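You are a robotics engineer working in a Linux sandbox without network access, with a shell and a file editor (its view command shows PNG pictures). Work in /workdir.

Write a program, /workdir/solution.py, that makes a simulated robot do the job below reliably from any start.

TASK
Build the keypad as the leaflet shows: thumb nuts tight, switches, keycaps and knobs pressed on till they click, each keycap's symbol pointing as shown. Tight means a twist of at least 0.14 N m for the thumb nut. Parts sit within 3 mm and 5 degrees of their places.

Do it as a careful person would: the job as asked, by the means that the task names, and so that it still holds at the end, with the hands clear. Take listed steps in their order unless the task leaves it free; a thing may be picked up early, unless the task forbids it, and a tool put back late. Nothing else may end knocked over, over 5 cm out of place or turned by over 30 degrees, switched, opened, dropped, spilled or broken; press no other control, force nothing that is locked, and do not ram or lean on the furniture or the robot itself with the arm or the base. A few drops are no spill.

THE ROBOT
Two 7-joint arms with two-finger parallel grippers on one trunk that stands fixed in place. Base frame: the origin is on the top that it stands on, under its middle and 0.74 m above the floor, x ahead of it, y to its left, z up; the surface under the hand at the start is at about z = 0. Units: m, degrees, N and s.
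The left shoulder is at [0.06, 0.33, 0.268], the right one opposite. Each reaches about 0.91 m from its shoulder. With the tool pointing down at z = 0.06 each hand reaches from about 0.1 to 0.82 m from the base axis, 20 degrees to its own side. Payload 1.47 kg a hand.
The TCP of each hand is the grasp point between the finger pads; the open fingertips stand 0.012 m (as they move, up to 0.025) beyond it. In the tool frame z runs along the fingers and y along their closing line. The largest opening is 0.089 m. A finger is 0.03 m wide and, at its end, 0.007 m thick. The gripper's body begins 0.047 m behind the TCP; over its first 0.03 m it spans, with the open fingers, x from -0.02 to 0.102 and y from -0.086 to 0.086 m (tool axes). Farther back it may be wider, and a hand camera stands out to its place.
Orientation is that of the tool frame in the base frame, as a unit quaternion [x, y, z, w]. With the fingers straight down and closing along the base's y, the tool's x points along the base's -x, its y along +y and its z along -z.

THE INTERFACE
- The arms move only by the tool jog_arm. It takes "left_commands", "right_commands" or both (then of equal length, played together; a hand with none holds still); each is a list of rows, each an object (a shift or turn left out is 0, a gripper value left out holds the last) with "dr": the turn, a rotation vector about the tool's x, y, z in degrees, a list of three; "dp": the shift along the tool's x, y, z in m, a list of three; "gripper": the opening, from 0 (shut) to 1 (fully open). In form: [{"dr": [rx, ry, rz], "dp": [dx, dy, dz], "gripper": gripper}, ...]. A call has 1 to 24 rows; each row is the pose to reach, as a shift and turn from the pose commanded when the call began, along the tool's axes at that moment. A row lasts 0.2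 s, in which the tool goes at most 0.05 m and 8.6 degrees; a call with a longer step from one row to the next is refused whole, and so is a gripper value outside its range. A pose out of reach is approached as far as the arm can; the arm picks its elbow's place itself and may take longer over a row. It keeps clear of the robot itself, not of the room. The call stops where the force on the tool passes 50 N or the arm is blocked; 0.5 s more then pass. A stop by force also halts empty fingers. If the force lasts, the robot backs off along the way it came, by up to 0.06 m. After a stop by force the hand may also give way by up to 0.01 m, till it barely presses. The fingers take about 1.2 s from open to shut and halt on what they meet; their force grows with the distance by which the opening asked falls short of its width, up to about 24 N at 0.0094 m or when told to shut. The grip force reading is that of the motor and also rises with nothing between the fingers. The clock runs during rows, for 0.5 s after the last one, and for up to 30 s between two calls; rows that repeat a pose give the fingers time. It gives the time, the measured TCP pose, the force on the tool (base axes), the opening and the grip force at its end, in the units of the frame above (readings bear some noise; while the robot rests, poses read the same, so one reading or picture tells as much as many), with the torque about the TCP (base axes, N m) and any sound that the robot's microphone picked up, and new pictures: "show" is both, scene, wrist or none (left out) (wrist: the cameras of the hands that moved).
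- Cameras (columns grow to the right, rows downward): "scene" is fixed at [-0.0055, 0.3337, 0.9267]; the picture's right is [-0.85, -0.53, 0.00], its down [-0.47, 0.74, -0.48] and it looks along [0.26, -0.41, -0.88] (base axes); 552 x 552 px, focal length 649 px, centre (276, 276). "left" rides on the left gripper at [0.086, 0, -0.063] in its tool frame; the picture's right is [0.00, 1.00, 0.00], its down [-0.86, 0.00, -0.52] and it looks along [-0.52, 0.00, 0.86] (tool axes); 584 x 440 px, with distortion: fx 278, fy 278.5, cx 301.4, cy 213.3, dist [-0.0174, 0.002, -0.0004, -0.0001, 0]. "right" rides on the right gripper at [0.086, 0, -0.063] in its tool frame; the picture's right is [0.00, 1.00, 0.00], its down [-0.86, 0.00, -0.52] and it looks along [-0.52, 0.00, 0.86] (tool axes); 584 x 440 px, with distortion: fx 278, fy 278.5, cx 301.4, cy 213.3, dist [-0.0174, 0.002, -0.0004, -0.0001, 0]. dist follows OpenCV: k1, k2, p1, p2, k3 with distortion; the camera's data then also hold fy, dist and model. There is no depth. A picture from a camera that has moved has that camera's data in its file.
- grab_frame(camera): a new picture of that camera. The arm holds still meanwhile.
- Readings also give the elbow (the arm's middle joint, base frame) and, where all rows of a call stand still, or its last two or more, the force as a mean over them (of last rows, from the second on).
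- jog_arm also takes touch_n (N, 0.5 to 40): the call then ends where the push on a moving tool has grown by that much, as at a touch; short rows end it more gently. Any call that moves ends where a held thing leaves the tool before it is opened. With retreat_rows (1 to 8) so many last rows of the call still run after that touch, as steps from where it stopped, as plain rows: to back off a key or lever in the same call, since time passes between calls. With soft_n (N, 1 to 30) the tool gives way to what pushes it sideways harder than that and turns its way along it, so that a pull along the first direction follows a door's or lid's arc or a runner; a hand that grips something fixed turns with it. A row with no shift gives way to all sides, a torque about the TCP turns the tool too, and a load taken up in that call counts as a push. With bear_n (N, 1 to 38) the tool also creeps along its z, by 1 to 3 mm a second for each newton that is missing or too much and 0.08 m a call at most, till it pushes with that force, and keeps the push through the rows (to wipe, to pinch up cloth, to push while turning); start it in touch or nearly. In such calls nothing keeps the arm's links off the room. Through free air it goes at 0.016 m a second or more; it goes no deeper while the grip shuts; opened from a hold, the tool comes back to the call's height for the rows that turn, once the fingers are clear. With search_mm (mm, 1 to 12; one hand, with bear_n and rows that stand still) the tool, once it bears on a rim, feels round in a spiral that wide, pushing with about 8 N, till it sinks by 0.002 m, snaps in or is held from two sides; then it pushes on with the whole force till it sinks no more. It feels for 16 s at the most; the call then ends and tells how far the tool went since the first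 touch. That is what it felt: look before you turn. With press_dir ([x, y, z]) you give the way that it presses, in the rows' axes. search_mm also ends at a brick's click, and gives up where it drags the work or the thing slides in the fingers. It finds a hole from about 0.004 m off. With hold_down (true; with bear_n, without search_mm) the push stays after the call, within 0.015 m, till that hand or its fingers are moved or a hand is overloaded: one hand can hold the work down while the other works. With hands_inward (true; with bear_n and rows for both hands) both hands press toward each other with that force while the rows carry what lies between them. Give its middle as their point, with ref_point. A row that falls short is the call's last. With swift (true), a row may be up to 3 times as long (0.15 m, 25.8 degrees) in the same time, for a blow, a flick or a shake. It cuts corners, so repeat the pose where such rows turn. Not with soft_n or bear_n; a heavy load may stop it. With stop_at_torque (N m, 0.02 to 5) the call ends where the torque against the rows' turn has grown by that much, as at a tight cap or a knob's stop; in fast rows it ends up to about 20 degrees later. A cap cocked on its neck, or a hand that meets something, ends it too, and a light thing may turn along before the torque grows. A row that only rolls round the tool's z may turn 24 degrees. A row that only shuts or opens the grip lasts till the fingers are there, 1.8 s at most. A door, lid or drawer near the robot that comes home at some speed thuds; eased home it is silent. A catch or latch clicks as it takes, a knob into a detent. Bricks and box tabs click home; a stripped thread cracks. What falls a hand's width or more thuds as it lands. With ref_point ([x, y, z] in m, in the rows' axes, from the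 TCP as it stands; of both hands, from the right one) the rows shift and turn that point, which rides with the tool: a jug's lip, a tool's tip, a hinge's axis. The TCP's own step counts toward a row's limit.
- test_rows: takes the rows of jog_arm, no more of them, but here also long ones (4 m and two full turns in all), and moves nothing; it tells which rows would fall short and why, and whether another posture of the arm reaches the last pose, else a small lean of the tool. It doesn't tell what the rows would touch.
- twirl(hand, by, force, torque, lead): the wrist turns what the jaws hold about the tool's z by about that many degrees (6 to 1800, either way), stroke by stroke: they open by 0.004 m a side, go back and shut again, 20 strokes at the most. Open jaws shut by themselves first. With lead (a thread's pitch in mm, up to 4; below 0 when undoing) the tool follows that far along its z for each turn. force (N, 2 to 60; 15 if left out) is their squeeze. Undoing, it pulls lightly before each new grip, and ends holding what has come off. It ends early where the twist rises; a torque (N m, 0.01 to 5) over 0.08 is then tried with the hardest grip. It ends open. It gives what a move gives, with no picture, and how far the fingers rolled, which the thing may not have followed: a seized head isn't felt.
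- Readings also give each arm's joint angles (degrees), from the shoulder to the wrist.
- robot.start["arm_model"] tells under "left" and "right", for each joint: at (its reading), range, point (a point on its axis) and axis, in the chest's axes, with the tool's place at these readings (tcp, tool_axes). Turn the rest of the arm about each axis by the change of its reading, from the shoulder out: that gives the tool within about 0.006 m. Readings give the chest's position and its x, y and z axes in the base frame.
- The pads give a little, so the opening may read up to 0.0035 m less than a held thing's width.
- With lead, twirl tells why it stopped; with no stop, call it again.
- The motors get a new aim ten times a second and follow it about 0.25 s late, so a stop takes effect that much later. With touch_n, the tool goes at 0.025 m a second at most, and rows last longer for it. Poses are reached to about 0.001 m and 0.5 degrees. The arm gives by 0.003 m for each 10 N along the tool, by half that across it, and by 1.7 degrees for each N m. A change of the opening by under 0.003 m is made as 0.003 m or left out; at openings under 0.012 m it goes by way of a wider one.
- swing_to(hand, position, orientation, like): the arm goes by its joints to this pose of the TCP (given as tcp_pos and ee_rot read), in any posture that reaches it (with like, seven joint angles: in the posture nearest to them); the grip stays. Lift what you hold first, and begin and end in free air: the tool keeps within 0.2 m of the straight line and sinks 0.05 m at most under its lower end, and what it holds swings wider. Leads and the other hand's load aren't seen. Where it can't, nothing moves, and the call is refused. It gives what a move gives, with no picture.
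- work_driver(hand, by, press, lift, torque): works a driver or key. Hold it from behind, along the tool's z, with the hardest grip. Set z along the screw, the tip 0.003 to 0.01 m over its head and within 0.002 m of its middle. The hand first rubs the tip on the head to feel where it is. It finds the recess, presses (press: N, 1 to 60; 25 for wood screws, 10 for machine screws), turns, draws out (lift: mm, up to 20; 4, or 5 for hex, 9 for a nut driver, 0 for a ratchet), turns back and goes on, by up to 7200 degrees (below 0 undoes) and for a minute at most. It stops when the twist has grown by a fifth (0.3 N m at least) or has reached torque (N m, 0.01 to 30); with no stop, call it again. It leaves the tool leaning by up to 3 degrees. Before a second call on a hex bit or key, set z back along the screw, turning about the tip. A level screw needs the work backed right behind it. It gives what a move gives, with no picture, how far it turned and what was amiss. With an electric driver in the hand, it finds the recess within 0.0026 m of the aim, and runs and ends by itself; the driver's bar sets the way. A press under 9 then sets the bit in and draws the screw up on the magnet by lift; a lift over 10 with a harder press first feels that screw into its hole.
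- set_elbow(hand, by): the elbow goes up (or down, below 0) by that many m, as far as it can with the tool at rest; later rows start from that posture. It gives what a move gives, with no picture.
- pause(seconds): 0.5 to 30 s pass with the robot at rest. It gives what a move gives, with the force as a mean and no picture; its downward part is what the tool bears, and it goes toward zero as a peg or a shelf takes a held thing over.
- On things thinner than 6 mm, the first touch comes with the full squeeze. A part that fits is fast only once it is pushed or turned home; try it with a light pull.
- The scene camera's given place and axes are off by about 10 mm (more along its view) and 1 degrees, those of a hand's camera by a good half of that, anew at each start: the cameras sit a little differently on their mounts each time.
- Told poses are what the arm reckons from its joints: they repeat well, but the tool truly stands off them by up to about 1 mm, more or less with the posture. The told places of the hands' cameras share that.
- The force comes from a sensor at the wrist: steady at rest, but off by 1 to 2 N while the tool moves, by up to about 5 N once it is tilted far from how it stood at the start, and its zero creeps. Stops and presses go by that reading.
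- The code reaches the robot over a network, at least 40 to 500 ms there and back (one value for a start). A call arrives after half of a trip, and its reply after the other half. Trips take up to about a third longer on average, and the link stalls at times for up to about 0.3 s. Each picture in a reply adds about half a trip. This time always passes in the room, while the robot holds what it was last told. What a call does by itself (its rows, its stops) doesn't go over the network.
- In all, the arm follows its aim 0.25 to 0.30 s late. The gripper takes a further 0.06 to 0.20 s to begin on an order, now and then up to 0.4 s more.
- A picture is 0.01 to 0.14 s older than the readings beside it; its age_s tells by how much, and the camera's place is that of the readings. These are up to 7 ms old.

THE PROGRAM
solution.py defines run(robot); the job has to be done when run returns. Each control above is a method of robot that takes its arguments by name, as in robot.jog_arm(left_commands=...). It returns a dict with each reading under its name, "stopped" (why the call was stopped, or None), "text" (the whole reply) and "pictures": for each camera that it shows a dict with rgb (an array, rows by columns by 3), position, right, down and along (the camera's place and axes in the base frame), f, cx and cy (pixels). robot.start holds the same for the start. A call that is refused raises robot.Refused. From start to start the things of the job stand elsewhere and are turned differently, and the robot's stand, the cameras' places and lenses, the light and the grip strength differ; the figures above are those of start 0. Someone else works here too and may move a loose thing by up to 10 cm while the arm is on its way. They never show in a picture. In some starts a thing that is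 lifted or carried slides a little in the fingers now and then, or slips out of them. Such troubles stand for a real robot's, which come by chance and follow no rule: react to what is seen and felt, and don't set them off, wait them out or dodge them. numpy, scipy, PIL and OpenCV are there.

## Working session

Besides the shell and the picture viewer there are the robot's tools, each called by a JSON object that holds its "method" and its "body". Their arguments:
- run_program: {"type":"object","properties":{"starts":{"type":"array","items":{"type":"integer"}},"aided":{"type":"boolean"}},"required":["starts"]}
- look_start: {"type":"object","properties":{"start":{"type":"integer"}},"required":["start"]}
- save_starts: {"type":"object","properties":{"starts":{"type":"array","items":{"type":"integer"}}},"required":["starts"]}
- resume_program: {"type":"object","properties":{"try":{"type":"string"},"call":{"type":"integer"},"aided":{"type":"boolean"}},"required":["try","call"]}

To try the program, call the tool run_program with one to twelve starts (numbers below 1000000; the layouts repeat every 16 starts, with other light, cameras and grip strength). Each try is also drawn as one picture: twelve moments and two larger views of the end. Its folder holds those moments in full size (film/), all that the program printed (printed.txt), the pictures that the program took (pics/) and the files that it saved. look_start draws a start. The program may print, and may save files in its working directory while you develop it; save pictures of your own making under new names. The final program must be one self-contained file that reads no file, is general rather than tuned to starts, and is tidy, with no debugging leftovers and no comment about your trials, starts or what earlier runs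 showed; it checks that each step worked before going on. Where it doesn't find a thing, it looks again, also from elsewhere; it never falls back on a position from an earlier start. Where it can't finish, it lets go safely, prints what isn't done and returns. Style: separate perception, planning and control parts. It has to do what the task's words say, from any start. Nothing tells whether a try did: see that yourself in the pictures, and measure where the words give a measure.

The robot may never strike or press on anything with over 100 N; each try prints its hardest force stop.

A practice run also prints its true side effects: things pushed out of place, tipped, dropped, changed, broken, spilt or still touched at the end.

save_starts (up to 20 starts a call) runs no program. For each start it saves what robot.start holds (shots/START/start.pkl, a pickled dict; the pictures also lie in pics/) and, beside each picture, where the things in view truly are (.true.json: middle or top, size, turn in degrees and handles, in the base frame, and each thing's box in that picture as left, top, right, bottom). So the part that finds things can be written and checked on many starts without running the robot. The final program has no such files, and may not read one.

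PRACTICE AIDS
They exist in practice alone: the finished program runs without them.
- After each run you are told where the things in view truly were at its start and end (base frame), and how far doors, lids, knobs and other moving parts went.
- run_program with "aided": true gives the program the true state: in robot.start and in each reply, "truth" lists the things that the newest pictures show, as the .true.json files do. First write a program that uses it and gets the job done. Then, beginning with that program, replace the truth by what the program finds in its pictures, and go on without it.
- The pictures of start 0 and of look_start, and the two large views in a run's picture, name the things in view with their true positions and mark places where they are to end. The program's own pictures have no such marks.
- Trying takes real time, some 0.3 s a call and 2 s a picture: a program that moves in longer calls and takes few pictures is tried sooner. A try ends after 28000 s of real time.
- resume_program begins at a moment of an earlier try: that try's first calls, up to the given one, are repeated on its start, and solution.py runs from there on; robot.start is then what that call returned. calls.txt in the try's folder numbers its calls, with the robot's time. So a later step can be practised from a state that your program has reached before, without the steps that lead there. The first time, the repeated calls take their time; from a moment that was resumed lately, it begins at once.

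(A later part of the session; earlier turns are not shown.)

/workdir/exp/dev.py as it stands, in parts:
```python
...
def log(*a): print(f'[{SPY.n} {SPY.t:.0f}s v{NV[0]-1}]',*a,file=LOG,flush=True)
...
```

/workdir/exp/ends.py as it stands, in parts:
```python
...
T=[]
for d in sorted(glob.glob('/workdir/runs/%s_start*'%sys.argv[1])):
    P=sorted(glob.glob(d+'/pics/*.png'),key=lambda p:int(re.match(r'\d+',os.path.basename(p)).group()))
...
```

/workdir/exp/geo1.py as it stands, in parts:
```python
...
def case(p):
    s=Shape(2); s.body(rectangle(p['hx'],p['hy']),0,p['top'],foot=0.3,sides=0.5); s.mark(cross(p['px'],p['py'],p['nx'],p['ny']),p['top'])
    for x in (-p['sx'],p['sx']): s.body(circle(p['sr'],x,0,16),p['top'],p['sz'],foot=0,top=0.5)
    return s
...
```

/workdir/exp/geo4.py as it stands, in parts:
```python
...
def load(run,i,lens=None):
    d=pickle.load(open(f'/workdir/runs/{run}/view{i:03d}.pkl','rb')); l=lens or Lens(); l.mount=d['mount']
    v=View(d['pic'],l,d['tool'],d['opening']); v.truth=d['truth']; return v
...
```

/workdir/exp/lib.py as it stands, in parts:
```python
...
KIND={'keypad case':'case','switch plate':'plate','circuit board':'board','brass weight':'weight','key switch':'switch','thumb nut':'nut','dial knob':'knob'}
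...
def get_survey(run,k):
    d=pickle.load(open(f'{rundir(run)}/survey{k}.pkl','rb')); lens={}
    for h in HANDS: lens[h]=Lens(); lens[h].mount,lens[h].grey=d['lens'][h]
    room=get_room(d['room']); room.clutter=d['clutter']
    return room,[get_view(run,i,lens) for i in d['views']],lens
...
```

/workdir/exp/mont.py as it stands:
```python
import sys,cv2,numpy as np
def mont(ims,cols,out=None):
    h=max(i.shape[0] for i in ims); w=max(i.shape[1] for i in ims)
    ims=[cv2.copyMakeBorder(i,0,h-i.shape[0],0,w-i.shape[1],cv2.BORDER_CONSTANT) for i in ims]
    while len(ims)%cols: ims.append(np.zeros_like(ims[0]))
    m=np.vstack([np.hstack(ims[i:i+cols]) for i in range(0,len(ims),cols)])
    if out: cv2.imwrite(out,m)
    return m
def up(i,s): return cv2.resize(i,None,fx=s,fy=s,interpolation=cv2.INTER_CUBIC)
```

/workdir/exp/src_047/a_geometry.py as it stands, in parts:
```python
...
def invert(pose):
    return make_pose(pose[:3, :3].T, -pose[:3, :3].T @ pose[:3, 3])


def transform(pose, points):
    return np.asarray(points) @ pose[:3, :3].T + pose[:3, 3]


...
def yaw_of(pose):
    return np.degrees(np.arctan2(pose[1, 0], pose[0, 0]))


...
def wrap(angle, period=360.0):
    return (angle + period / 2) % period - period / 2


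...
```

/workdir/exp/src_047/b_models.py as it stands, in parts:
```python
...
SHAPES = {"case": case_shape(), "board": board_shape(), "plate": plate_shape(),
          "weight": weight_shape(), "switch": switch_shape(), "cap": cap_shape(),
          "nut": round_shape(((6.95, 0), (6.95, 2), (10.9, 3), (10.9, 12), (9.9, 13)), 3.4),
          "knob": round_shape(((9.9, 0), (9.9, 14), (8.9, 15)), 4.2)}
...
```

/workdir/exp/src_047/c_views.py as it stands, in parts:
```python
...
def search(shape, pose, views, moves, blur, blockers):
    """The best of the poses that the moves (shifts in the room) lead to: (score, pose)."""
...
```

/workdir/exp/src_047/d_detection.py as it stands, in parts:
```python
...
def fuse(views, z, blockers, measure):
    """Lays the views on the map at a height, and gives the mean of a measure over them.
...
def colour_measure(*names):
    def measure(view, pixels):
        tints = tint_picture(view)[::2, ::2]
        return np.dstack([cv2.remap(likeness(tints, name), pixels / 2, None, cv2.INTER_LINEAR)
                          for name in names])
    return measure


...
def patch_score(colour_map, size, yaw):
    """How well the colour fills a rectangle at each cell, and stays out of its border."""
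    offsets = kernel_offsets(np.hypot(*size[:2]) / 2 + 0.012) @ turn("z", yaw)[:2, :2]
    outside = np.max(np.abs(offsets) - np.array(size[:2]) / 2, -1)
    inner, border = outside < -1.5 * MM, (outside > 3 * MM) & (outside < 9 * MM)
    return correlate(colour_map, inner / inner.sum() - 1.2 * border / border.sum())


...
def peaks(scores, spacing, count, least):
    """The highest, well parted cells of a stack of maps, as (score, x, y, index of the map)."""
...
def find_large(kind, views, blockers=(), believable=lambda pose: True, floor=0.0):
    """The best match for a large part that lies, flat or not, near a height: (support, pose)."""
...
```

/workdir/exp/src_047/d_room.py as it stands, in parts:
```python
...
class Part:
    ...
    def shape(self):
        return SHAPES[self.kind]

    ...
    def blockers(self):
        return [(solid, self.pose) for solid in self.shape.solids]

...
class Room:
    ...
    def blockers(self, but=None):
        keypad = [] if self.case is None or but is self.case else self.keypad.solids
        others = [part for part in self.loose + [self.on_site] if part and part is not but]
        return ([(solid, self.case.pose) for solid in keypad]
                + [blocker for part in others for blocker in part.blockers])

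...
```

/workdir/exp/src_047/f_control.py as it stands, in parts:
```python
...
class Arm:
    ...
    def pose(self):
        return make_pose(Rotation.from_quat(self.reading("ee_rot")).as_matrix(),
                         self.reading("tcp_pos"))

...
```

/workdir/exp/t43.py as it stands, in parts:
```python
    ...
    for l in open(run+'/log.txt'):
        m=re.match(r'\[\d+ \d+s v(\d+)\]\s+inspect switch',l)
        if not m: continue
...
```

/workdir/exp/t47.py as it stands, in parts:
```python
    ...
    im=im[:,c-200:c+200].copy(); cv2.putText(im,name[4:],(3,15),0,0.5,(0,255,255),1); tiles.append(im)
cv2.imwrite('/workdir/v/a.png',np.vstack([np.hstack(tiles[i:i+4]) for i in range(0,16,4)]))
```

{"method": "run_program", "body": {"starts": [65,67,68,71,73,74,76,79], "aided": true}}

```text
start 65: the program ran to its end; ended at 661 s after 423 calls; force stops 0; side effects: none; picture: runs/051_start65/film.png
truly, at the start (base frame, m): keypad case middle [0.349, -0.055, 0.017], turned -90.0 degrees; brass weight middle [0.136, 0.133, 0.005], turned 129.0 degrees; circuit board middle [0.35, 0.186, 0.01], turned 32.0 degrees; switch plate middle [0.452, -0.149, 0.016], turned -91.0 degrees; thumb nut middle [0.171, -0.182, 0.007], turned -31.0 degrees; thumb nut middle [0.115, -0.184, 0.007], turned 94.0 degrees; key switch middle [0.209, -0.004, 0.008], turned 88.0 degrees; key switch middle [0.089, 0.206, 0.008], turned 60.0 degrees; key switch middle [0.122, -0.139, 0.008], turned -74.0 degrees; key switch middle [0.162, 0.023, 0.008], turned 57.0 degrees; key switch middle [0.206, 0.093, 0.008], turned -30.0 degrees; red keycap middle [0.074, -0.185, 0.006], turned 25.0 degrees; green keycap middle [0.236, 0.054, 0.006], turned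 71.0 degrees; yellow keycap middle [0.354, -0.345, 0.006], turned 15.0 degrees; white keycap middle [0.205, -0.055, 0.006], turned 165.0 degrees; blue keycap middle [0.242, -0.233, 0.006], turned 148.0 degrees
truly, at the end (base frame, m): keypad case middle [0.349, -0.055, 0.017], turned -90.0 degrees; circuit board middle [0.349, -0.055, 0.03], turned -90.0 degrees; switch plate middle [0.301, -0.042, 0.014], turned -90.0 degrees; thumb nut middle [0.171, -0.182, 0.007], turned -31.0 degrees; thumb nut middle [0.115, -0.184, 0.007], turned 94.0 degrees; key switch middle [0.209, -0.004, 0.008], turned 88.0 degrees; key switch middle [0.089, 0.206, 0.008], turned 60.0 degrees; key switch middle [0.122, -0.139, 0.008], turned -74.0 degrees; key switch middle [0.162, 0.023, 0.008], turned 57.0 degrees; key switch middle [0.206, 0.093, 0.008], turned -30.0 degrees; red keycap middle [0.074, -0.185, 0.006], turned 25.0 degrees; green keycap middle [0.236, 0.054, 0.006], turned 71.0 degrees; yellow keycap middle [0.354, -0.345, 0.006], turned 15.0 degrees; white keycap middle [0.205, -0.055, 0.006], turned 165.0 degrees; blue keycap middle [0.242, -0.233, 0.006], turned 148.0 degrees; purple keycap middle [0.253, -0.129, 0.006], turned 77.0 degrees
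Trying again, as the board isn't where it was.
Trying again, as something is in the way of the fingers at the plate.
Trying again, as something is in the way of the fingers at the plate.
Trying again, as something is in the way of the fingers at the plate.
Not done: drop, drop, drop, drop, last

start 67: the program ran to its end; ended at 510 s after 296 calls; force stops 0; side effects: none; picture: runs/051_start67/film.png
truly, at the start (base frame, m): keypad case middle [0.328, -0.062, 0.017], turned -83.0 degrees; brass weight middle [0.363, 0.132, 0.005], turned -98.0 degrees; circuit board middle [0.162, -0.097, 0.02], turned 121.0 degrees; switch plate middle [0.435, -0.155, 0.016], turned -90.0 degrees; thumb nut middle [0.176, 0.088, 0.007], turned -139.0 degrees; thumb nut middle [0.033, -0.12, 0.007], turned -38.0 degrees; key switch middle [0.497, 0.09, 0.008], turned 96.0 degrees; key switch middle [0.242, 0.159, 0.008], turned 134.0 degrees; key switch middle [0.353, 0.233, 0.008], turned 104.0 degrees; key switch middle [0.242, 0.059, 0.008], turned 127.0 degrees; key switch middle [0.294, 0.093, 0.008], turned -44.0 degrees; key switch middle [0.247, 0.206, 0.008], turned -115.0 degrees; red keycap middle [0.356, -0.303, 0.006], turned -161.0 degrees; green keycap middle [0.217, -0.062, 0.006], turned -112.0 degrees; yellow keycap middle [0.358, -0.347, 0.006], turned -4.0 degrees; white keycap middle [0.276, -0.269, 0.006], turned 81.0 degrees
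truly, at the end (base frame, m): keypad case middle [0.328, -0.062, 0.017], turned -82.0 degrees; circuit board middle [0.328, -0.062, 0.03], turned -82.0 degrees; switch plate middle [0.281, -0.066, 0.015], turned -83.0 degrees; thumb nut middle [0.176, 0.088, 0.007], turned -139.0 degrees; thumb nut middle [0.033, -0.12, 0.007], turned -38.0 degrees; key switch middle [0.497, 0.09, 0.008], turned 96.0 degrees; key switch middle [0.242, 0.159, 0.008], turned 134.0 degrees; key switch middle [0.353, 0.233, 0.008], turned 104.0 degrees; key switch middle [0.242, 0.059, 0.008], turned 127.0 degrees; key switch middle [0.294, 0.093, 0.008], turned -44.0 degrees; key switch middle [0.247, 0.206, 0.008], turned -115.0 degrees; red keycap middle [0.356, -0.303, 0.006], turned -161.0 degrees; green keycap middle [0.217, -0.062, 0.006], turned -112.0 degrees; yellow keycap middle [0.358, -0.347, 0.006], turned -4.0 degrees; white keycap middle [0.276, -0.269, 0.006], turned 81.0 degrees; blue keycap middle [0.173, -0.095, 0.006], turned 170.0 degrees
Trying again, as no plate is in sight.
Trying again, as no plate is in sight.
Trying again, as no plate is in sight.
Not done: drop, drop, drop, drop, last

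start 68: the program ran to its end; ended at 477 s after 324 calls; force stops 0; side effects: none; picture: runs/051_start68/film.png
truly, at the start (base frame, m): keypad case middle [0.276, 0.072, 0.017], turned -99.0 degrees; brass weight middle [0.292, 0.356, 0.005], turned 164.0 degrees; circuit board middle [0.331, 0.259, 0.017], turned -14.0 degrees; switch plate middle [0.443, -0.039, 0.016], turned -94.0 degrees; thumb nut middle [0.234, -0.143, 0.007], turned 38.0 degrees; thumb nut middle [0.089, -0.126, 0.007], turned 27.0 degrees; key switch middle [0.135, 0.228, 0.008], turned -10.0 degrees; key switch middle [0.366, 0.046, 0.008], turned 75.0 degrees; key switch middle [0.124, 0.181, 0.008], turned -103.0 degrees; key switch middle [0.079, 0.148, 0.008], turned -80.0 degrees; key switch middle [0.12, 0.116, 0.008], turned 92.0 degrees; key switch middle [0.376, 0.146, 0.008], turned 106.0 degrees; red keycap middle [0.229, -0.059, 0.006], turned 44.0 degrees; green keycap middle [0.153, -0.135, 0.006], turned 175.0 degrees; yellow keycap middle [0.286, -0.082, 0.006], turned -21.0 degrees; blue keycap middle [0.354, -0.125, 0.006], turned -48.0 degrees
truly, at the end (base frame, m): keypad case middle [0.276, 0.07, 0.017], turned -99.0 degrees; circuit board middle [0.276, 0.071, 0.03], turned -99.0 degrees; switch plate middle [0.229, 0.08, 0.014], turned -99.0 degrees; thumb nut middle [0.234, -0.143, 0.007], turned 38.0 degrees; key switch middle [0.135, 0.228, 0.008], turned -10.0 degrees; key switch middle [0.366, 0.046, 0.008], turned 75.0 degrees; key switch middle [0.124, 0.181, 0.008], turned -103.0 degrees; key switch middle [0.079, 0.148, 0.008], turned -80.0 degrees; key switch middle [0.12, 0.116, 0.008], turned 92.0 degrees; key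 switch middle [0.376, 0.146, 0.008], turned 106.0 degrees; red keycap middle [0.229, -0.059, 0.006], turned 44.0 degrees; green keycap middle [0.153, -0.135, 0.006], turned 175.0 degrees; yellow keycap middle [0.286, -0.082, 0.006], turned -21.0 degrees; white keycap middle [0.179, -0.214, 0.006], turned -68.0 degrees; blue keycap middle [0.354, -0.125, 0.006], turned -48.0 degrees; purple keycap middle [0.206, 0.209, 0.006], turned 177.0 degrees
Trying again, as something is in the way of the fingers at the plate.
Trying again, as something is in the way of the fingers at the plate.
Trying again, as something is in the way of the fingers at the plate.
Not done: drop, drop, drop, drop, last

start 71: the program ran to its end; ended at 488 s after 331 calls; force stops 0; side effects: none; picture: runs/051_start71/film.png
truly, at the start (base frame, m): keypad case middle [0.259, 0.045, 0.017], turned -87.0 degrees; brass weight middle [0.155, 0.214, 0.005], turned 173.0 degrees; circuit board middle [0.374, 0.331, 0.01], turned 13.0 degrees; switch plate middle [0.385, -0.055, 0.016], turned -90.0 degrees; thumb nut middle [0.062, -0.157, 0.007], turned 24.0 degrees; thumb nut middle [0.157, -0.106, 0.007], turned -128.0 degrees; key switch middle [0.321, 0.095, 0.008], turned -62.0 degrees; key switch middle [0.32, 0.051, 0.008], turned 167.0 degrees; key switch middle [0.262, 0.197, 0.008], turned 126.0 degrees; key switch middle [0.263, 0.249, 0.008], turned -48.0 degrees; key switch middle [0.299, 0.354, 0.008], turned -76.0 degrees; key switch middle [0.078, 0.163, 0.008], turned -166.0 degrees; red keycap middle [0.112, -0.033, 0.006], turned 31.0 degrees; green keycap middle [0.376, -0.25, 0.006], turned -161.0 degrees; yellow keycap middle [0.095, -0.102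, 0.006], turned 101.0 degrees; white keycap middle [0.162, 0.047, 0.006], turned -130.0 degrees
truly, at the end (base frame, m): keypad case middle [0.258, 0.045, 0.017], turned -87.0 degrees; circuit board middle [0.258, 0.045, 0.03], turned -87.0 degrees; switch plate middle [0.343, 0.046, 0.002], turned -91.0 degrees; thumb nut middle [0.062, -0.157, 0.007], turned 24.0 degrees; thumb nut middle [0.157, -0.106, 0.007], turned -128.0 degrees; key switch middle [0.294, 0.103, 0.008], turned 94.0 degrees; key switch middle [0.299, 0.053, 0.008], turned -177.0 degrees; key switch middle [0.262, 0.197, 0.008], turned 126.0 degrees; key switch middle [0.263, 0.249, 0.008], turned -48.0 degrees; key switch middle [0.299, 0.354, 0.008], turned -76.0 degrees; key switch middle [0.078, 0.163, 0.008], turned -166.0 degrees; red keycap middle [0.112, -0.033, 0.006], turned 31.0 degrees; green keycap middle [0.376, -0.25, 0.006], turned -161.0 degrees; yellow keycap middle [0.095, -0.102, 0.006], turned 101.0 degrees; white keycap middle [0.162, 0.047, 0.006], turned -130.0 degrees; blue keycap middle [0.065, 0.074, 0.006], turned -91.0 degrees
Trying again, as the fingers didn't close on the plate.
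Trying again, as the fingers didn't close on the plate.
Trying again, as the fingers didn't close on the plate.
Not done: drop, drop, drop, drop, last

start 73: the program ran to its end; ended at 663 s after 377 calls; force stops 0; side effects: none; picture: runs/051_start73/film.png
truly, at the start (base frame, m): keypad case middle [0.284, 0.161, 0.017], turned -96.0 degrees; brass weight middle [0.307, 0.379, 0.005], turned -99.0 degrees; circuit board middle [0.426, 0.347, 0.022], turned 88.0 degrees; switch plate middle [0.428, 0.029, 0.016], turned -90.0 degrees; thumb nut middle [0.2, 0.052, 0.007], turned 162.0 degrees; thumb nut middle [0.361, 0.157, 0.007], turned -49.0 degrees; key switch middle [0.216, 0.33, 0.008], turned -109.0 degrees; key switch middle [0.13, 0.237, 0.008], turned 34.0 degrees; key switch middle [0.308, 0.304, 0.008], turned -176.0 degrees; key switch middle [0.356, 0.377, 0.008], turned 123.0 degrees; key switch middle [0.203, 0.387, 0.008], turned -97.0 degrees; red keycap middle [0.133, 0.001, 0.006], turned 103.0 degrees; green keycap middle [0.205, 0.118, 0.006], turned -37.0 degrees; yellow keycap middle [0.289, -0.004, 0.006], turned 167.0 degrees; white keycap middle [0.332, -0.122, 0.006], turned -82.0 degrees; blue keycap middle [0.491, 0.169, 0.006], turned -75.0 degrees
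truly, at the end (base frame, m): keypad case middle [0.284, 0.161, 0.017], turned -96.0 degrees; circuit board middle [0.284, 0.16, 0.03], turned -96.0 degrees; switch plate middle [0.315, 0.16, 0.023], turned -96.0 degrees; thumb nut middle [0.2, 0.052, 0.007], turned 162.0 degrees; thumb nut middle [0.361, 0.157, 0.007], turned -49.0 degrees; key switch middle [0.216, 0.33, 0.008], turned -109.0 degrees; key switch middle [0.13, 0.237, 0.008], turned 34.0 degrees; key switch middle [0.147, 0.475, 0.008], turned 65.0 degrees; key switch middle [0.273, 0.276, 0.008], turned -170.0 degrees; key switch middle [0.356, 0.377, 0.008], turned 123.0 degrees; key switch middle [0.203, 0.387, 0.008], turned -97.0 degrees; red keycap middle [0.133, 0.001, 0.006], turned 103.0 degrees; green keycap middle [0.205, 0.118, 0.006], turned -37.0 degrees; yellow keycap middle [0.289, -0.004, 0.006], turned 167.0 degrees; white keycap middle [0.332, -0.122, 0.006], turned -82.0 degrees; blue keycap middle [0.491, 0.169, 0.006], turned -75.0 degrees
Trying again, as the board slipped out of the fingers.
Trying again, as no plate is in sight.
Trying again, as no plate is in sight.
Trying again, as no plate is in sight.
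Not done: drop, drop, drop, drop, last

start 74: the program ran to its end; ended at 526 s after 353 calls; force stops 0; side effects: none; picture: runs/051_start74/film.png
truly, at the start (base frame, m): keypad case middle [0.304, -0.13, 0.017], turned -89.0 degrees; brass weight middle [0.341, 0.097, 0.005], turned 5.0 degrees; circuit board middle [0.161, 0.061, 0.01], turned -126.0 degrees; switch plate middle [0.435, -0.205, 0.016], turned -90.0 degrees; thumb nut middle [0.219, -0.315, 0.007], turned -77.0 degrees; thumb nut middle [0.197, -0.083, 0.007], turned -127.0 degrees; key switch middle [0.306, -0.304, 0.008], turned -48.0 degrees; key switch middle [0.374, -0.072, 0.008], turned -44.0 degrees; key switch middle [0.264, 0.062, 0.008], turned -88.0 degrees; key switch middle [0.104, 0.198, 0.008], turned 161.0 degrees; key switch middle [0.267, 0.152, 0.008], turned 1.0 degrees; red keycap middle [0.433, -0.404, 0.006], turned 35.0 degrees; green keycap middle [0.145, -0.195, 0.006], turned 129.0 degrees; yellow keycap middle [0.358, -0.34, 0.006], turned -61.0 degrees; blue keycap middle [0.107, -0.061, 0.006], turned 154.0 degrees; purple keycap middle [0.366, -0.212, 0.006], turned -155.0 degrees
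truly, at the end (base frame, m): keypad case middle [0.304, -0.13, 0.017], turned -89.0 degrees; circuit board middle [0.304, -0.13, 0.03], turned -89.0 degrees; switch plate middle [0.267, -0.133, 0.02], turned -84.0 degrees; thumb nut middle [0.219, -0.315, 0.007], turned -77.0 degrees; thumb nut middle [0.197, -0.083, 0.007], turned -127.0 degrees; key switch middle [0.374, -0.072, 0.008], turned -44.0 degrees; key switch middle [0.264, 0.062, 0.008], turned -88.0 degrees; key switch middle [0.29, 0.018, 0.008], turned -114.0 degrees; key switch middle [0.104, 0.198, 0.008], turned 161.0 degrees; key switch middle [0.267, 0.152, 0.008], turned 1.0 degrees; red keycap middle [0.433, -0.404, 0.006], turned 35.0 degrees; green keycap middle [0.145, -0.195, 0.006], turned 129.0 degrees; yellow keycap middle [0.358, -0.34, 0.006], turned -61.0 degrees; white keycap middle [0.199, -0.406, 0.006], turned 21.0 degrees; blue keycap middle [0.107, -0.061, 0.006], turned 154.0 degrees; purple keycap middle [0.366, -0.212, 0.006], turned -155.0 degrees
Trying again, as the plate isn't in its place.
Trying again, as the plate isn't where it was.
Trying again, as the plate isn't in its place.
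Not done: drop, drop, drop, drop, last

start 76: the program ran to its end; ended at 527 s after 336 calls; force stops 0; side effects: none; picture: runs/051_start76/film.png
truly, at the start (base frame, m): keypad case middle [0.305, -0.033, 0.017], turned -94.0 degrees; brass weight middle [0.4, 0.24, 0.005], turned 74.0 degrees; circuit board middle [0.18, 0.19, 0.01], turned -122.0 degrees; switch plate middle [0.448, -0.151, 0.016], turned -89.0 degrees; thumb nut middle [0.382, -0.341, 0.007], turned 148.0 degrees; thumb nut middle [0.228, -0.113, 0.007], turned -83.0 degrees; key switch middle [0.289, 0.121, 0.008], turned 163.0 degrees; key switch middle [0.086, -0.053, 0.008], turned -3.0 degrees; key switch middle [0.384, 0.048, 0.008], turned 137.0 degrees; key switch middle [0.373, -0.102, 0.008], turned 38.0 degrees; key switch middle [0.22, -0.002, 0.008], turned 179.0 degrees; key switch middle [0.36, 0.119, 0.008], turned -138.0 degrees; red keycap middle [0.234, -0.353, 0.006], turned -2.0 degrees; green keycap middle [0.229, -0.295, 0.006], turned -16.0 degrees; yellow keycap middle [0.277, -0.266, 0.006], turned -169.0 degrees; white keycap middle [0.191, -0.036, 0.006], turned -2.0 degrees
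truly, at the end (base frame, m): keypad case middle [0.305, -0.033, 0.017], turned -93.0 degrees; circuit board middle [0.305, -0.033, 0.03], turned -93.0 degrees; switch plate middle [0.374, 0.039, 0.007], turned -91.0 degrees; thumb nut middle [0.382, -0.341, 0.007], turned 148.0 degrees; thumb nut middle [0.228, -0.113, 0.007], turned -83.0 degrees; key switch middle [0.289, 0.121, 0.008], turned 163.0 degrees; key switch middle [0.086, -0.053, 0.008], turned -3.0 degrees; key switch middle [0.415, 0.048, 0.008], turned 147.0 degrees; key switch middle [0.373, -0.102, 0.008], turned 38.0 degrees; key switch middle [0.22, -0.002, 0.008], turned 179.0 degrees; key switch middle [0.408, 0.118, 0.009], turned -162.0 degrees; red keycap middle [0.234, -0.353, 0.006], turned -2.0 degrees; green keycap middle [0.229, -0.295, 0.006], turned -16.0 degrees; yellow keycap middle [0.277, -0.266, 0.006], turned -169.0 degrees; white keycap middle [0.191, -0.036, 0.006], turned -2.0 degrees; blue keycap middle [0.351, -0.199, 0.006], turned 11.0 degrees
Trying again, as something is in the way of the fingers at the plate.
Trying again, as something is in the way of the fingers at the plate.
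Trying again, as something is in the way of the fingers at the plate.
Not done: drop, drop, drop, drop, last

start 79: the program ran to its end; ended at 1038 s after 728 calls; force stops 0; side effects: none; picture: runs/051_start79/film.png
truly, at the start (base frame, m): keypad case middle [0.295, 0.06, 0.017], turned -90.0 degrees; brass weight middle [0.295, 0.214, 0.005], turned -88.0 degrees; circuit board middle [0.415, -0.165, 0.018], turned -47.0 degrees; switch plate middle [0.452, -0.037, 0.016], turned -92.0 degrees; thumb nut middle [0.247, -0.123, 0.007], turned -59.0 degrees; thumb nut middle [0.374, 0.12, 0.007], turned -174.0 degrees; key switch middle [0.431, 0.375, 0.008], turned -113.0 degrees; key switch middle [0.377, 0.034, 0.008], turned 178.0 degrees; key switch middle [0.203, 0.109, 0.008], turned 21.0 degrees; key switch middle [0.119, 0.133, 0.008], turned -43.0 degrees; key switch middle [0.201, 0.318, 0.008], turned 11.0 degrees; key switch middle [0.146, 0.264, 0.008], turned -77.0 degrees; red keycap middle [0.238, 0.164, 0.006], turned 11.0 degrees; green keycap middle [0.266, -0.233, 0.006], turned 103.0 degrees; yellow keycap middle [0.302, -0.179, 0.006], turned 48.0 degrees; white keycap middle [0.162, -0.16, 0.006], turned -88.0 degrees
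truly, at the end (base frame, m): keypad case middle [0.294, 0.061, 0.017], turned -90.0 degrees; circuit board middle [0.295, 0.061, 0.03], turned -90.0 degrees; switch plate middle [0.332, 0.059, 0.022], turned -93.0 degrees; thumb nut middle [0.247, -0.123, 0.007], turned -59.0 degrees; thumb nut middle [0.374, 0.12, 0.007], turned -174.0 degrees; key switch middle [0.431, 0.375, 0.008], turned -113.0 degrees; key switch middle [0.377, 0.034, 0.008], turned 178.0 degrees; key switch middle [0.196, 0.109, 0.008], turned 11.0 degrees; key switch middle [0.119, 0.133, 0.008], turned -43.0 degrees; key switch middle [0.201, 0.318, 0.008], turned 11.0 degrees; key switch middle [0.146, 0.264, 0.008], turned -77.0 degrees; red keycap middle [0.238, 0.164, 0.006], turned 11.0 degrees; green keycap middle [0.266, -0.233, 0.006], turned 103.0 degrees; yellow keycap middle [0.302, -0.179, 0.006], turned 48.0 degrees; white keycap middle [0.162, -0.16, 0.006], turned -88.0 degrees; blue keycap middle [0.373, -0.227, 0.006], turned 165.0 degrees
Trying again, as the weight isn't where it was.
Trying again, as the plate can't be held in a way to fit it.
Trying again, as the plate isn't where it was.
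Trying again, as the plate isn't in its place.
Trying again, as the plate isn't where it was.
Not done: drop, drop, drop, last
```

```bash
cd /workdir; for s in 65 67 68 71 73 74 76 79; do echo == $s; grep "DROPPED" runs/051_start$s/log.txt | cut -c1-170; awk '/DROPPED/{f=1} f' runs/051_start$s/log.txt | grep "SURVEY\|CHOOSE\|closer\|inspect" | sed 's/cpu.*case/case/; s/array//g' | cut -c1-200 | head -5; done
```

```text
== 65
[211 333s v55] DROPPED plate [-10. -27.  54.  -1.] [(array([-12.46, -46.96,  12.93]), -90.0, 26)]
[263 389s v71]   inspect plate none
[263 389s v71] SURVEY 3 case [349.27 -55.07   0.28 -89.69] missing {'switch': 1} odd [('plate', ([301.69, -41.94,  13.78,  -0.27, -26.62, -90.21]))]
[268 420s v71] CHOOSE plate [301.69 -41.94  13.78 -90.21] left move cost 5.3 head 90 wrist 149 tilt 27 open 72 spin 0 span 0.335
[271 426s v72]   closer plate True sup 0.83 d [-0.28 -0.45  0.26 -0.32  0.21 -0.13] z 13.8 col 0.89 true d[ 0.49 -0.33 -1.16] yaw -90.0 tilt 26
[274 430s v73]   closer plate True sup 0.84 d [ 0.   -0.11 -0.09 -0.18  0.1  -0.03] z 13.7 col 0.84 true d[ 0.54 -0.33 -1.03] yaw -90.0 tilt 26
== 67
[119 191s v29] DROPPED plate [ -5. -38.  54.  -3.] [(array([ -2.21, -46.91,  15.06]), -83.0, 28)]
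[170 252s v45]   inspect plate none
[190 317s v51] SURVEY 2 case [327.87 -61.88   0.04 -82.48] missing {'plate': 1} odd []
[241 381s v67]   inspect plate none
[241 381s v67] SURVEY 3 case [328.16 -62.14  -0.06 -82.65] missing {'plate': 1} odd []
[294 475s v83]   inspect plate none
== 68
[124 190s v29] DROPPED plate [ -3. -44.  54.  -0.] [(array([ -2.61, -47.88,  13.23]), -99.0, 27)]
[176 248s v45]   inspect plate none
[176 248s v45] SURVEY 2 case [276.12  70.43   0.03 -98.76] missing {} odd [('plate', ([229.42,  80.09,  13.32,  -4.01, -26.28, -98.71]))]
[183 280s v45] CHOOSE plate [229.42  80.09  13.32 -98.71] right move cost 4.9 head -99 wrist 193 tilt 27 open 72 spin 0 span 0.355
[186 283s v46]   closer plate True sup 0.98 d [ 0.15 -0.3   0.31  0.   -0.12  0.12] z 13.5 col 0.89 true d[ 0.67 -0.11 -0.81] yaw -99.0 tilt 27
[189 287s v47]   closer plate True sup 0.98 d [ 0.03  0.03 -0.    0.03  0.04 -0.02] z 13.5 col 0.89 true d[ 0.65 -0.08 -0.81] yaw -99.0 tilt 27
== 71
[125 193s v29] DROPPED plate [ 2. 47. 54. -0.] [(array([ 4.28, 56.21, 17.68]), -88.0, 10)]
[177 247s v45]   inspect plate none
[177 247s v45] SURVEY 2 case [257.27  44.66   0.35 -87.06] missing {'switch': 2} odd [('plate', ([313.43,  44.08,  16.73,  -0.52,  10.2 , -88.  ]))]
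[179 267s v45] CHOOSE plate [313.43  44.08  16.73 -88.  ] right move cost 4.6 head -88 wrist 216 tilt 10 open 72 spin 0 span 0.407
[183 274s v46]   closer plate True sup 0.96 d [ 0.02  0.49  0.16  0.   -0.03  0.15] z 16.8 col 0.89 true d[-0.21 -0.09 -0.27] yaw -88.0 tilt 10
[186 278s v47]   closer plate True sup 0.96 d [ 0.18 -0.16  0.1  -0.1   0.03 -0.03] z 16.9 col 0.89 true d[-0.08  0.1  -0.4 ] yaw -88.0 tilt 10
== 73
[189 323s v48] DROPPED plate [-6. 21. 54. -3.] [(array([-3.1 , 31.07, 23.25]), -96.0, 48)]
[240 385s v64]   inspect plate none
[261 452s v70] SURVEY 3 case [283.54 160.61   0.44 -96.08] missing {'plate': 1, 'switch': 1} odd []
[312 516s v86]   inspect plate none
[312 516s v86] SURVEY 4 case [283.54 160.61   0.44 -96.08] missing {'plate': 1, 'switch': 1} odd []
[362 610s v102]   inspect plate none
== 74
[124 204s v29] DROPPED plate [  2. -23.  54.  -1.] [(array([  2.7 , -36.81,  19.75]), -84.0, 28)]
[175 266s v45]   inspect plate [ 0.28 -0.1  -0.35 -7.81  0.03 -0.09] sup 0.48 col 0.26 true d[-36.83  -3.51  -5.36] yaw -84.0 tilt 28
[175 266s v45] SURVEY 2 case [ 303.72 -129.21    0.23  -89.28] missing {} odd []
[181 288s v46]   inspect plate none
[231 347s v62]   inspect plate [ 0.18  0.31 -0.41 -8.32 -0.43  0.18] sup 0.40 col 0.22 true d[-36.91  -3.43  -4.41] yaw -84.0 tilt 28
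[231 347s v62] SURVEY 3 case [ 303.38 -129.41   -0.66  -89.2 ] missing {} odd []
== 76
[129 214s v29] DROPPED plate [-73.  21.  66.   6.] [(array([-75.87,  64.66,   6.38]), -91.0, 12)]
[181 276s v45]   inspect plate none
[190 304s v48] SURVEY 2 case [305.08 -32.78   1.09 -93.21] missing {'switch': 1} odd [('plate', ([374.29,  38.71,   7.  ,  -0.23, -11.7 , -91.01]))]
[192 310s v48] CHOOSE plate [374.29  38.71   7.   -91.01] left move cost 8.7 head 89 wrist 127 tilt 59 open 72 spin 0 span 0.245
[195 314s v49]   closer plate True sup 0.98 d [-0.33  0.91 -0.53  0.43  0.12  0.08] z 6.7 col 0.88 true d[-0.98 -0.03 -1.13] yaw -91.0 tilt 12
[198 318s v50]   closer plate True sup 0.98 d [ 0.12 -0.21 -0.31 -0.19 -0.03 -0.09] z 6.3 col 0.88 true d[-0.84  0.09 -0.78] yaw -91.0 tilt 12
== 79
[185 294s v47] DROPPED plate [  7. -48.  54.   2.] [(array([  1.98, -53.06,  17.35]), -83.0, 16)]
[445 664s v110] DROPPED plate [ 2. 40. 54. -3.] [(array([ 1.84, 37.74, 21.63]), -93.0, 14)]
[237 354s v63]   inspect plate none
[246 378s v66] SURVEY 3 case [294.53  60.87   0.23 -89.71] missing {'knob': 1} odd [('plate', ([241.9 ,  58.  ,  17.57,  -3.74, -15.3 , -83.3 ]))]
[248 383s v66] CHOOSE plate [241.9   58.    17.57 -83.3 ] left move cost 4.5 head 98 wrist 155 tilt 16 open 72 spin 0 span 0.204
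[251 388s v67]   closer plate True sup 0.95 d [ 0.56 -0.47  0.67  0.77 -0.2   0.16] z 18.1 col 0.88 true d[ 0.08  1.48 -1.59] yaw -83.0 tilt 16
[254 392s v68]   closer plate True sup 0.95 d [-0.22 -0.04 -0.29 -0.17  0.09 -0.01] z 17.8 col 0.86 true d[ 0.06  1.29 -1.28] yaw -83.0 tilt 16
```

```bash
cd /workdir/exp; cat > t90.py <<'EOF'
from lib import *
import re
T=[]
for d in sorted(glob.glob('/workdir/runs/%s_start*'%sys.argv[1])):
    for l in open(d+'/log.txt'):
        if 'DROPPED' in l:
            i=int(re.search(r' v(\d+)\]',l).group(1)); v=pickle.load(open(f'{d}/view{i:03d}.pkl','rb'))
            im=(255*(v['pic']['rgb'][:,:,::-1]/255.)**0.8).astype(np.uint8)[40:400]
            im=cv2.resize(im,None,fx=0.65,fy=0.65,interpolation=cv2.INTER_AREA); cv2.putText(im,d.split('start')[1]+' v%d'%i,(4,18),0,0.6,(0,255,255),2); T.append(im)
while len(T)%4: T.append(np.zeros_like(T[0]))
cv2.imwrite('/workdir/v/a.png',np.vstack([np.hstack(T[i:i+4]) for i in range(0,len(T),4)]))
EOF
python3 t90.py 051
```

```text
(no output)
```

View /workdir/v/a.png

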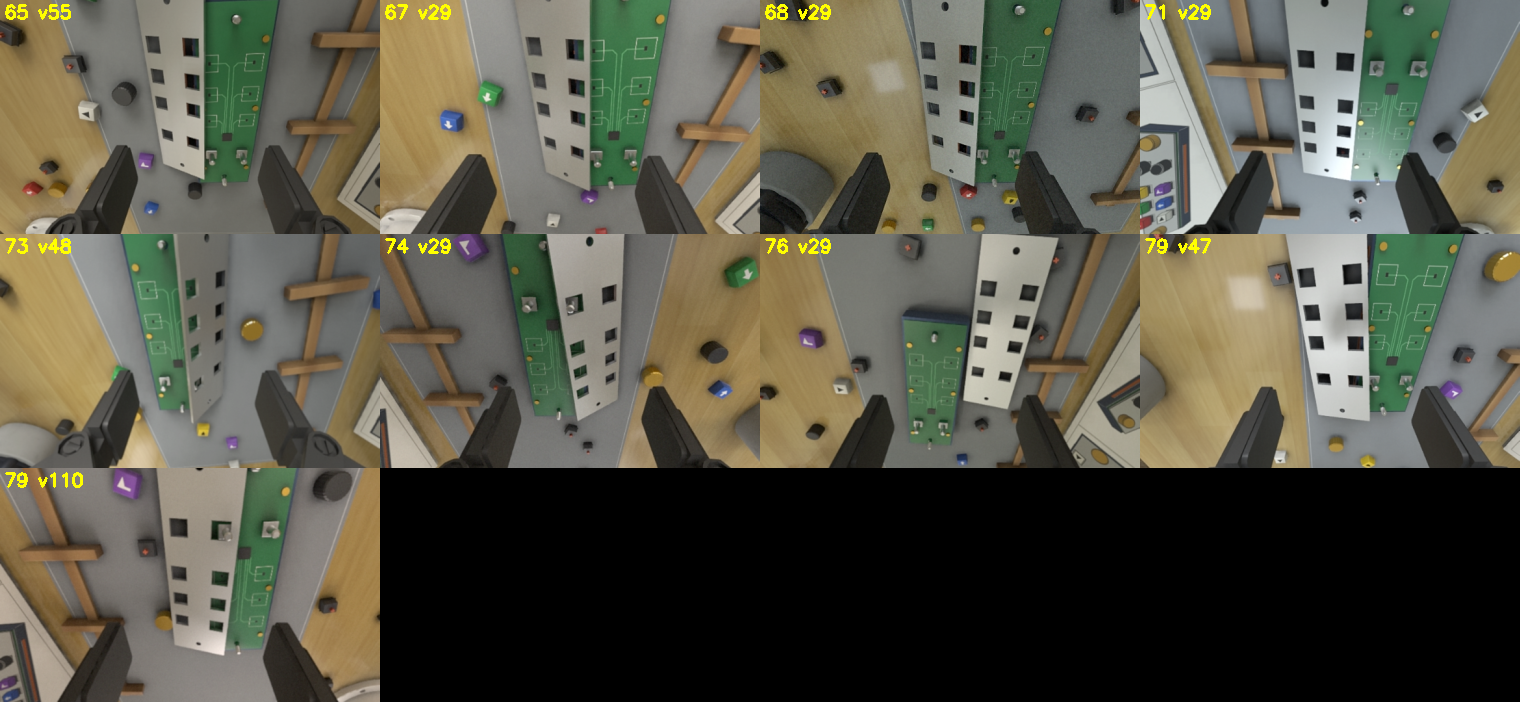

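```bash
cd /workdir; awk '/DROPPED/{f=1} f' runs/051_start71/log.txt | grep -v "short\|inspect" | sed 's/cpu.*case/case/; s/array//g' | cut -c1-210 | head -40; echo; awk '/DROPPED/{f=1} f' runs/051_start79/log.txt | grep "CHOOSE\|SET\|inhand\|RECOV" | cut -c1-200 | head -24
```

```text
[125 193s v29] DROPPED plate [ 2. 47. 54. -0.] [(([ 4.28, 56.21, 17.68]), -88.0, 10)]
[125 193s v29] STEP 4 drop ('plate', 0, 0) call 125
[177 247s v45]   track True sup 0.61 d [ 0.62 -0.41  0.03 -0.1 ] z 0.4
[177 247s v45] SURVEY 2 case [257.27  44.66   0.35 -87.06] missing {'switch': 2} odd [('plate', ([313.43,  44.08,  16.73,  -0.52,  10.2 , -88.  ]))]
[179 267s v45] CHOOSE plate [313.43  44.08  16.73 -88.  ] right move cost 4.6 head -88 wrist 216 tilt 10 open 72 spin 0 span 0.407
[183 274s v46]   closer plate True sup 0.96 d [ 0.02  0.49  0.16  0.   -0.03  0.15] z 16.8 col 0.89 true d[-0.21 -0.09 -0.27] yaw -88.0 tilt 10
[185 278s v46]    jog_a r {'touch_n': 5} z 56.1 F [0.2, 0.3, 0.3] w 72.0  []
[186 278s v47]   closer plate True sup 0.96 d [ 0.18 -0.16  0.1  -0.1   0.03 -0.03] z 16.9 col 0.89 true d[-0.08  0.1  -0.4 ] yaw -88.0 tilt 10
[187 281s v47]    jog_a r {'touch_n': 4} z 36.7 F [0.4, 0.3, 0.2] w 72.0  []
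[188 283s v47]    jog_a r {} z 42.6 F [-0.1, 0.5, 0.3] w 0.0  ['stopped in row 1 (right hand): the held thing left the tool']
[189 284s v47] SETBACK the fingers didn't close on the plate
[241 339s v63]   track True sup 0.67 d [-0.4  -0.65  0.06  0.14] z 0.4
[241 339s v63] SURVEY 3 case [256.6   45.02   0.41 -86.92] missing {'switch': 2} odd [('plate', ([314.22,  45.45,  16.07,  -0.51,   9.22, -86.98]))]
[243 357s v63] CHOOSE plate [314.22  45.45  16.07 -86.98] left move cost 4.5 head 93 wrist 141 tilt 9 open 72 spin 0 span 0.335
[246 362s v64]   closer plate True sup 0.98 d [ 0.27  0.39  0.09 -0.26  0.01 -0.01] z 16.1 col 0.82 true d[ 0.11 -0.21 -0.58] yaw -87.0 tilt 9
[248 367s v64]    jog_a l {'touch_n': 5} z 55.5 F [-0.9, 0.0, -0.5] w 71.5  []
[249 367s v65]   closer plate True sup 0.98 d [ 0.02 -0.04  0.04  0.07  0.02  0.05] z 16.1 col 0.78 true d[ 0.15 -0.18 -0.62] yaw -87.0 tilt 9
[250 370s v65]    jog_a l {'touch_n': 4} z 35.2 F [-0.6, 0.2, -0.5] w 71.5  []
[252 374s v65] SETBACK the fingers didn't close on the plate
[304 426s v81]   track True sup 0.60 d [ 0.3   0.8   0.29 -0.14] z 0.7
[307 447s v81]    swing r {} z 220.0 F [0.4, 0.2, 0.5] w 88.8  []
[316 456s v84]   ROUND switch True views [82, 83, 84] sup 0.75 col 0.81 from [293.73 102.64   7.5 ] to [293.55 103.27   7.61] tilt 0 true d[ 0.45 -0.27  0.39] yaw 94.0 tilt 0
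[316 456s v84] SURVEY 4 case [257.42  44.77   0.69 -87.06] missing {'switch': 1} odd [('plate', ([337.35,  44.91,   6.62,  -0.74,  11.63, -86.69]))]
[318 461s v84] CHOOSE plate [337.35  44.91   6.62 -86.69] right fit cost 7.7 head 93 wrist 40 tilt 12 open 66 spin 0 span 0.428
[322 469s v85]   closer plate True sup 0.98 d [ 0.27  0.51 -0.28 -0.48  0.1   0.14] z 6.2 col 0.73 true d[-0.12  0.32 -0.71] yaw -87.0 tilt 12
[324 473s v85]    jog_a r {'touch_n': 5} z 44.9 F [0.4, 0.2, 0.5] w 65.5  []
[325 473s v86]   closer plate True sup 0.98 d [-0.14  0.08  0.08  0.19 -0.05  0.07] z 6.3 col 0.72 true d[-0.21  0.18 -0.77] yaw -87.0 tilt 12
[326 476s v86]    jog_a r {'touch_n': 4} z 26.9 F [1.2, 0.3, 2.3] w 65.5  []
[328 480s v86] SETBACK the fingers didn't close on the plate
[331 488s v86] END real 609 cpu 98

[248 383s v66] CHOOSE plate [241.9   58.    17.57 -83.3 ] left move cost 4.5 head 98 wrist 155 tilt 16 open 72 spin 0 span 0.204
[257 397s v69]   inhand plate rest sup 0.97 d(tool) [ 0.45 -0.13  0.36] [0.11 0.01 0.01] true d[ 0.06  0.6  -1.2 ] yaw -83.0 tilt 17
[263 410s v69] SET DOWN plate [289.11 241.58   0.     0.     0.    -0.03] 
[265 411s v69] CHOOSE plate [289.11 241.58   0.    -0.03] left move cost 4.5 head 180 wrist 201 tilt 0 open 72 spin 0 span 0.170
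[274 422s v72]   inhand plate rest sup 0.93 d(tool) [-0.18 -0.06 -0.44] [-0.01  0.08  0.14] true d[-1.4  -0.22 -0.38] yaw 0.0 tilt 0
[280 432s v72] SET DOWN plate [288.4  241.62   0.     0.     0.    -0.14] 
[282 433s v72] CHOOSE plate [288.4  241.62   0.    -0.14] left move cost 4.5 head 180 wrist 201 tilt 0 open 72 spin 0 span 0.169
[291 444s v75]   inhand plate rest sup 0.92 d(tool) [ 0.26 -0.06 -0.3 ] [-0.03  0.01  0.07] true d[-1.32 -0.22 -0.2 ] yaw 0.0 tilt 0
[297 454s v75] SET DOWN plate [288.44 241.96   0.     0.     0.    -0.3 ] 
[299 456s v75] CHOOSE plate [288.44 241.96   0.    -0.3 ] left move cost 4.5 head 180 wrist 201 tilt 0 open 72 spin 0 span 0.169
[308 467s v78]   inhand plate rest sup 0.92 d(tool) [ 0.07 -0.06 -0.16] [ 0.03  0.02 -0.01] true d[-1.16  0.28  0.03] yaw 0.0 tilt 0
[314 476s v78] SET DOWN plate [288.46 242.32   0.     0.     0.    -0.22] 
[316 478s v78] CHOOSE plate [288.46 242.32   0.    -0.22] left move cost 4.5 head 180 wrist 201 tilt 0 open 72 spin 0 span 0.169
[325 489s v81]   inhand plate rest sup 0.93 d(tool) [-0.06 -0.06 -0.53] [ 0.   -0.01  0.13] true d[-1.19  0.07 -0.27] yaw 0.0 tilt 0
[331 498s v81] SET DOWN plate [288.01 242.46   0.     0.     0.     0.21] 
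[333 500s v81] CHOOSE plate [288.01 242.46   0.     0.21] left move cost 4.5 head -180 wrist 201 tilt 0 open 72 spin 0 span 0.168
[342 511s v84]   inhand plate rest sup 0.92 d(tool) [ 0.23 -0.06 -0.45] [0.03 0.05 0.08] true d[-1.26 -0.12 -0.28] yaw 0.0 tilt 0
[348 520s v84] SET DOWN plate [287.92 242.26   0.     0.     0.     0.15] 
[350 522s v84] CHOOSE plate [287.92 242.26   0.     0.15] left move cost 4.5 head -180 wrist 201 tilt 0 open 72 spin 0 span 0.168
[359 532s v87]   inhand plate rest sup 0.93 d(tool) [-0.06 -0.06 -0.25] [-0.01  0.16  0.16] true d[-0.53 -0.02 -0.09] yaw 0.0 tilt 0
[365 542s v87] SET DOWN plate [287.59 242.16   0.     0.     0.     0.07] 
[365 542s v87] SETBACK the plate can't be held in a way to fit it
[430 643s v106] CHOOSE plate [288.05 241.29   0.92   0.05] left fit cost 0.5 head -180 wrist 201 tilt 0 open 72 spin 0 span 0.169
[439 656s v109]   inhand plate rest sup 0.93 d(tool) [-0.01 -0.06 -0.29] [-0.    0.13  0.17] true d[-0.82  0.18 -0.26] yaw 0.0 tilt 0
```

```bash
cd /workdir/exp; cat > falls.py <<'EOF'
from lib import *
import re
def cases(*runs):
    for r in runs:
      for d in sorted(glob.glob('/workdir/runs/%s_start*'%r)):
        kind=None; fresh=False
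        for l in open(d+'/log.txt'):
            if 'DROPPED' in l: kind=l.split('DROPPED')[1].split()[0]; fresh=True
            m=re.search(r'SURVEY (\d+)',l)
            if m and fresh:
                fresh=False; yield d.split('/')[-1],int(m.group(1)),kind
def load(run,k,kind):
    room,views,lens=get_survey(run,k)
    T=[t for v in views for t in v.d['truth'] or [] if KIND.get(t['name'])==kind]
    room.loose=[p for p in room.loose if p.kind!=kind]; room.on_site=None
    return room,views,(T[-1] if T else None)
def err(kind,pose,t):
    if pose is None: return 'none'
    m=pose@SHAPES[kind].middle
    return 'd%s yaw %.0f/%s tilt %.0f/%s'%((m[:3,3]-t['centre'])*1e3,yaw_of(pose),t['yaw'],np.degrees(np.arccos(np.clip(pose[2,2],-1,1))),t.get('tilt'))
EOF
cat > t91.py <<'EOF'
from falls import *
for run,k,kind in cases('051'):
    room,views,t=load(run,k,kind); room.loose=[]; B=room.blockers(); shape=SHAPES[kind]; yaws=np.arange(0,180,5)
    print(run,k,'true',transform(invert(room.case.pose),t['centre'])*1e3,t['yaw'],t.get('tilt'))
    for floor in (0,0.02):
        cm=fuse(views,floor+0.014,() if floor else B,colour_measure(kind))[...,0]
        P=peaks([patch_score(cm,shape.size,y) for y in yaws],0.076,4,0.03)
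        t0=time.time(); q,pose=find_large(kind,views,B,floor=floor)
        print('   floor',floor,[(round(float(s),2),round(1e3*(x-t['centre'][0])),round(1e3*(y-t['centre'][1])),round(wrap(yaws[i]-t['yaw'],180))) for s,x,y,i in P],'q %.2f'%q,err(kind,pose,t),'%.0fs'%(time.time()-t0))
EOF
python3 t91.py
```

```text
051_start65 3 true [-13.33 -48.2   13.72] -90.0 26
   floor 0 [(0.42, -13, -1, 0), (0.39, 238, 189, 0), (0.29, 236, 114, 0), (0.26, 247, -474, 85)] q 0.35 d[  2.16   6.36 -11.62] yaw 90/-90.0 tilt 0/26 14s
   floor 0.02 [(0.39, -2, -3, 0), (0.38, 218, 179, 0), (0.36, 292, 77, 0), (0.35, 274, 230, -70)] q 0.75 d[0.02 0.06 1.12] yaw -90/-90.0 tilt 27/26 4s
051_start67 2 true [ -2.05 -47.01  14.96] -83.0 28
   floor 0 [(0.43, 259, 179, -22), (0.34, 265, -451, -87), (0.31, 262, 104, -7), (0.3, -330, 480, 53)] q 0.34 d[271.73 106.24 -13.58] yaw 90/-83.0 tilt 0/28 14s
   floor 0.02 [(0.39, 246, 170, -12), (0.35, 312, 62, -7), (0.35, 300, 222, -77), (0.33, -324, 476, 53)] q 0.33 d[274.04 103.36 -16.48] yaw -90/-83.0 tilt 0/28 11s
051_start68 2 true [ -2.28 -48.03  13.97] -99.0 27
   floor 0 [(0.46, 305, 88, -6), (0.44, -4, 0, 4), (0.33, 308, 13, 9), (0.31, 313, -540, 14)] q 0.84 d[-0.25  0.19  0.66] yaw -99/-99.0 tilt 27/27 5s
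   floor 0.02 [(0.44, 2, -3, 4), (0.41, 292, 76, 4), (0.37, 341, 133, -56), (0.36, 364, -54, 9)] q 0.84 d[-0.25  0.19  0.66] yaw -99/-99.0 tilt 27/27 3s
051_start71 2 true [ 3.56 56.63 17.65] -88.0 10
   floor 0 [(0.56, 1, 0, -2), (0.41, 238, -464, 88), (0.37, 183, -515, -2), (0.35, 274, 117, -2)] q 0.93 d[-0.3   0.09  0.2 ] yaw -88/-88.0 tilt 10/10 4s
   floor 0.02 [(0.48, 1, -2, -2), (0.42, 226, -450, 88), (0.41, 214, 174, -87), (0.34, -339, 361, 53)] q 0.93 d[-0.3   0.09  0.2 ] yaw -88/-88.0 tilt 10/10 3s
051_start73 3 true [-2.73 31.34 22.56] -96.0 48
   floor 0 [(0.49, 225, 157, -14), (0.36, 227, 82, 6), (0.33, 284, 205, -64), (0.32, -84, 50, 6)] q 0.34 d[-79.43  62.59 -21.48] yaw 91/-96.0 tilt 0/48 12s
   floor 0.02 [(0.46, 204, 145, -14), (0.42, 263, 193, -64), (0.34, 209, 70, 6), (0.32, 236, -575, 71)] q 0.29 d[237.3  90.3 -21.9] yaw -90/-96.0 tilt 0/48 10s
051_start74 2 true [  3.33 -36.77  19.77] -84.0 28
   floor 0 [(0.42, -27, 0, -6), (0.4, 276, 198, -11), (0.31, 326, 72, -6), (0.3, 269, 123, -11)] q 0.32 d[279.74 124.86 -19.06] yaw 86/-84.0 tilt 0/28 12s
   floor 0.02 [(0.44, 2, 1, 4), (0.38, 326, -95, -6), (0.37, 258, 192, -11), (0.37, 324, 48, -6)] q 0.92 d[-0.37  0.57  0.06] yaw -84/-84.0 tilt 27/28 2s
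051_start76 2 true [-75.52  64.8    5.91] -91.0 12
   floor 0 [(0.52, 0, -1, 1), (0.4, 154, 23, -4), (0.33, 219, -102, 1), (0.31, -350, 267, 76)] q 0.90 d[-0.01 -0.28  1.47] yaw -91/-91.0 tilt 12/12 3s
   floor 0.02 [(0.39, 219, -99, 1), (0.39, -3, -1, 1), (0.37, 135, 29, -19), (0.35, 219, -270, 1)] q 0.90 d[-0.01 -0.28  1.47] yaw -91/-91.0 tilt 12/12 4s
051_start79 3 true [  1.6  -53.54  17.77] -83.0 16
   floor 0 [(0.57, -5, -2, -7), (0.4, 310, 163, -32), (0.36, 286, -482, 83), (0.36, 364, -482, 83)] q 0.79 d[ 0.5  -0.9   1.02] yaw -83/-83.0 tilt 16/16 3s
   floor 0.02 [(0.55, 2, -2, -2), (0.43, 281, 148, -27), (0.39, 352, 49, -7), (0.39, 286, -470, 83)] q 0.79 d[-0.34 -0.57  0.04] yaw -83/-83.0 tilt 16/16 3s
051_start79 5 true [ 1.32 36.88 21.41] -93.0 14
   floor 0 [(0.47, 208, 154, -12), (0.41, 4, 0, -2), (0.36, 213, -527, 3), (0.32, 211, 79, 3)] q 0.81 d[ 0.62 -0.99  0.93] yaw -93/-93.0 tilt 14/14 4s
   floor 0.02 [(0.62, 1, -3, -2), (0.43, 190, 147, -17), (0.36, 252, 190, -72), (0.35, 261, 18, 3)] q 0.81 d[ 0.62 -0.99  0.93] yaw -93/-93.0 tilt 14/14 3s
```

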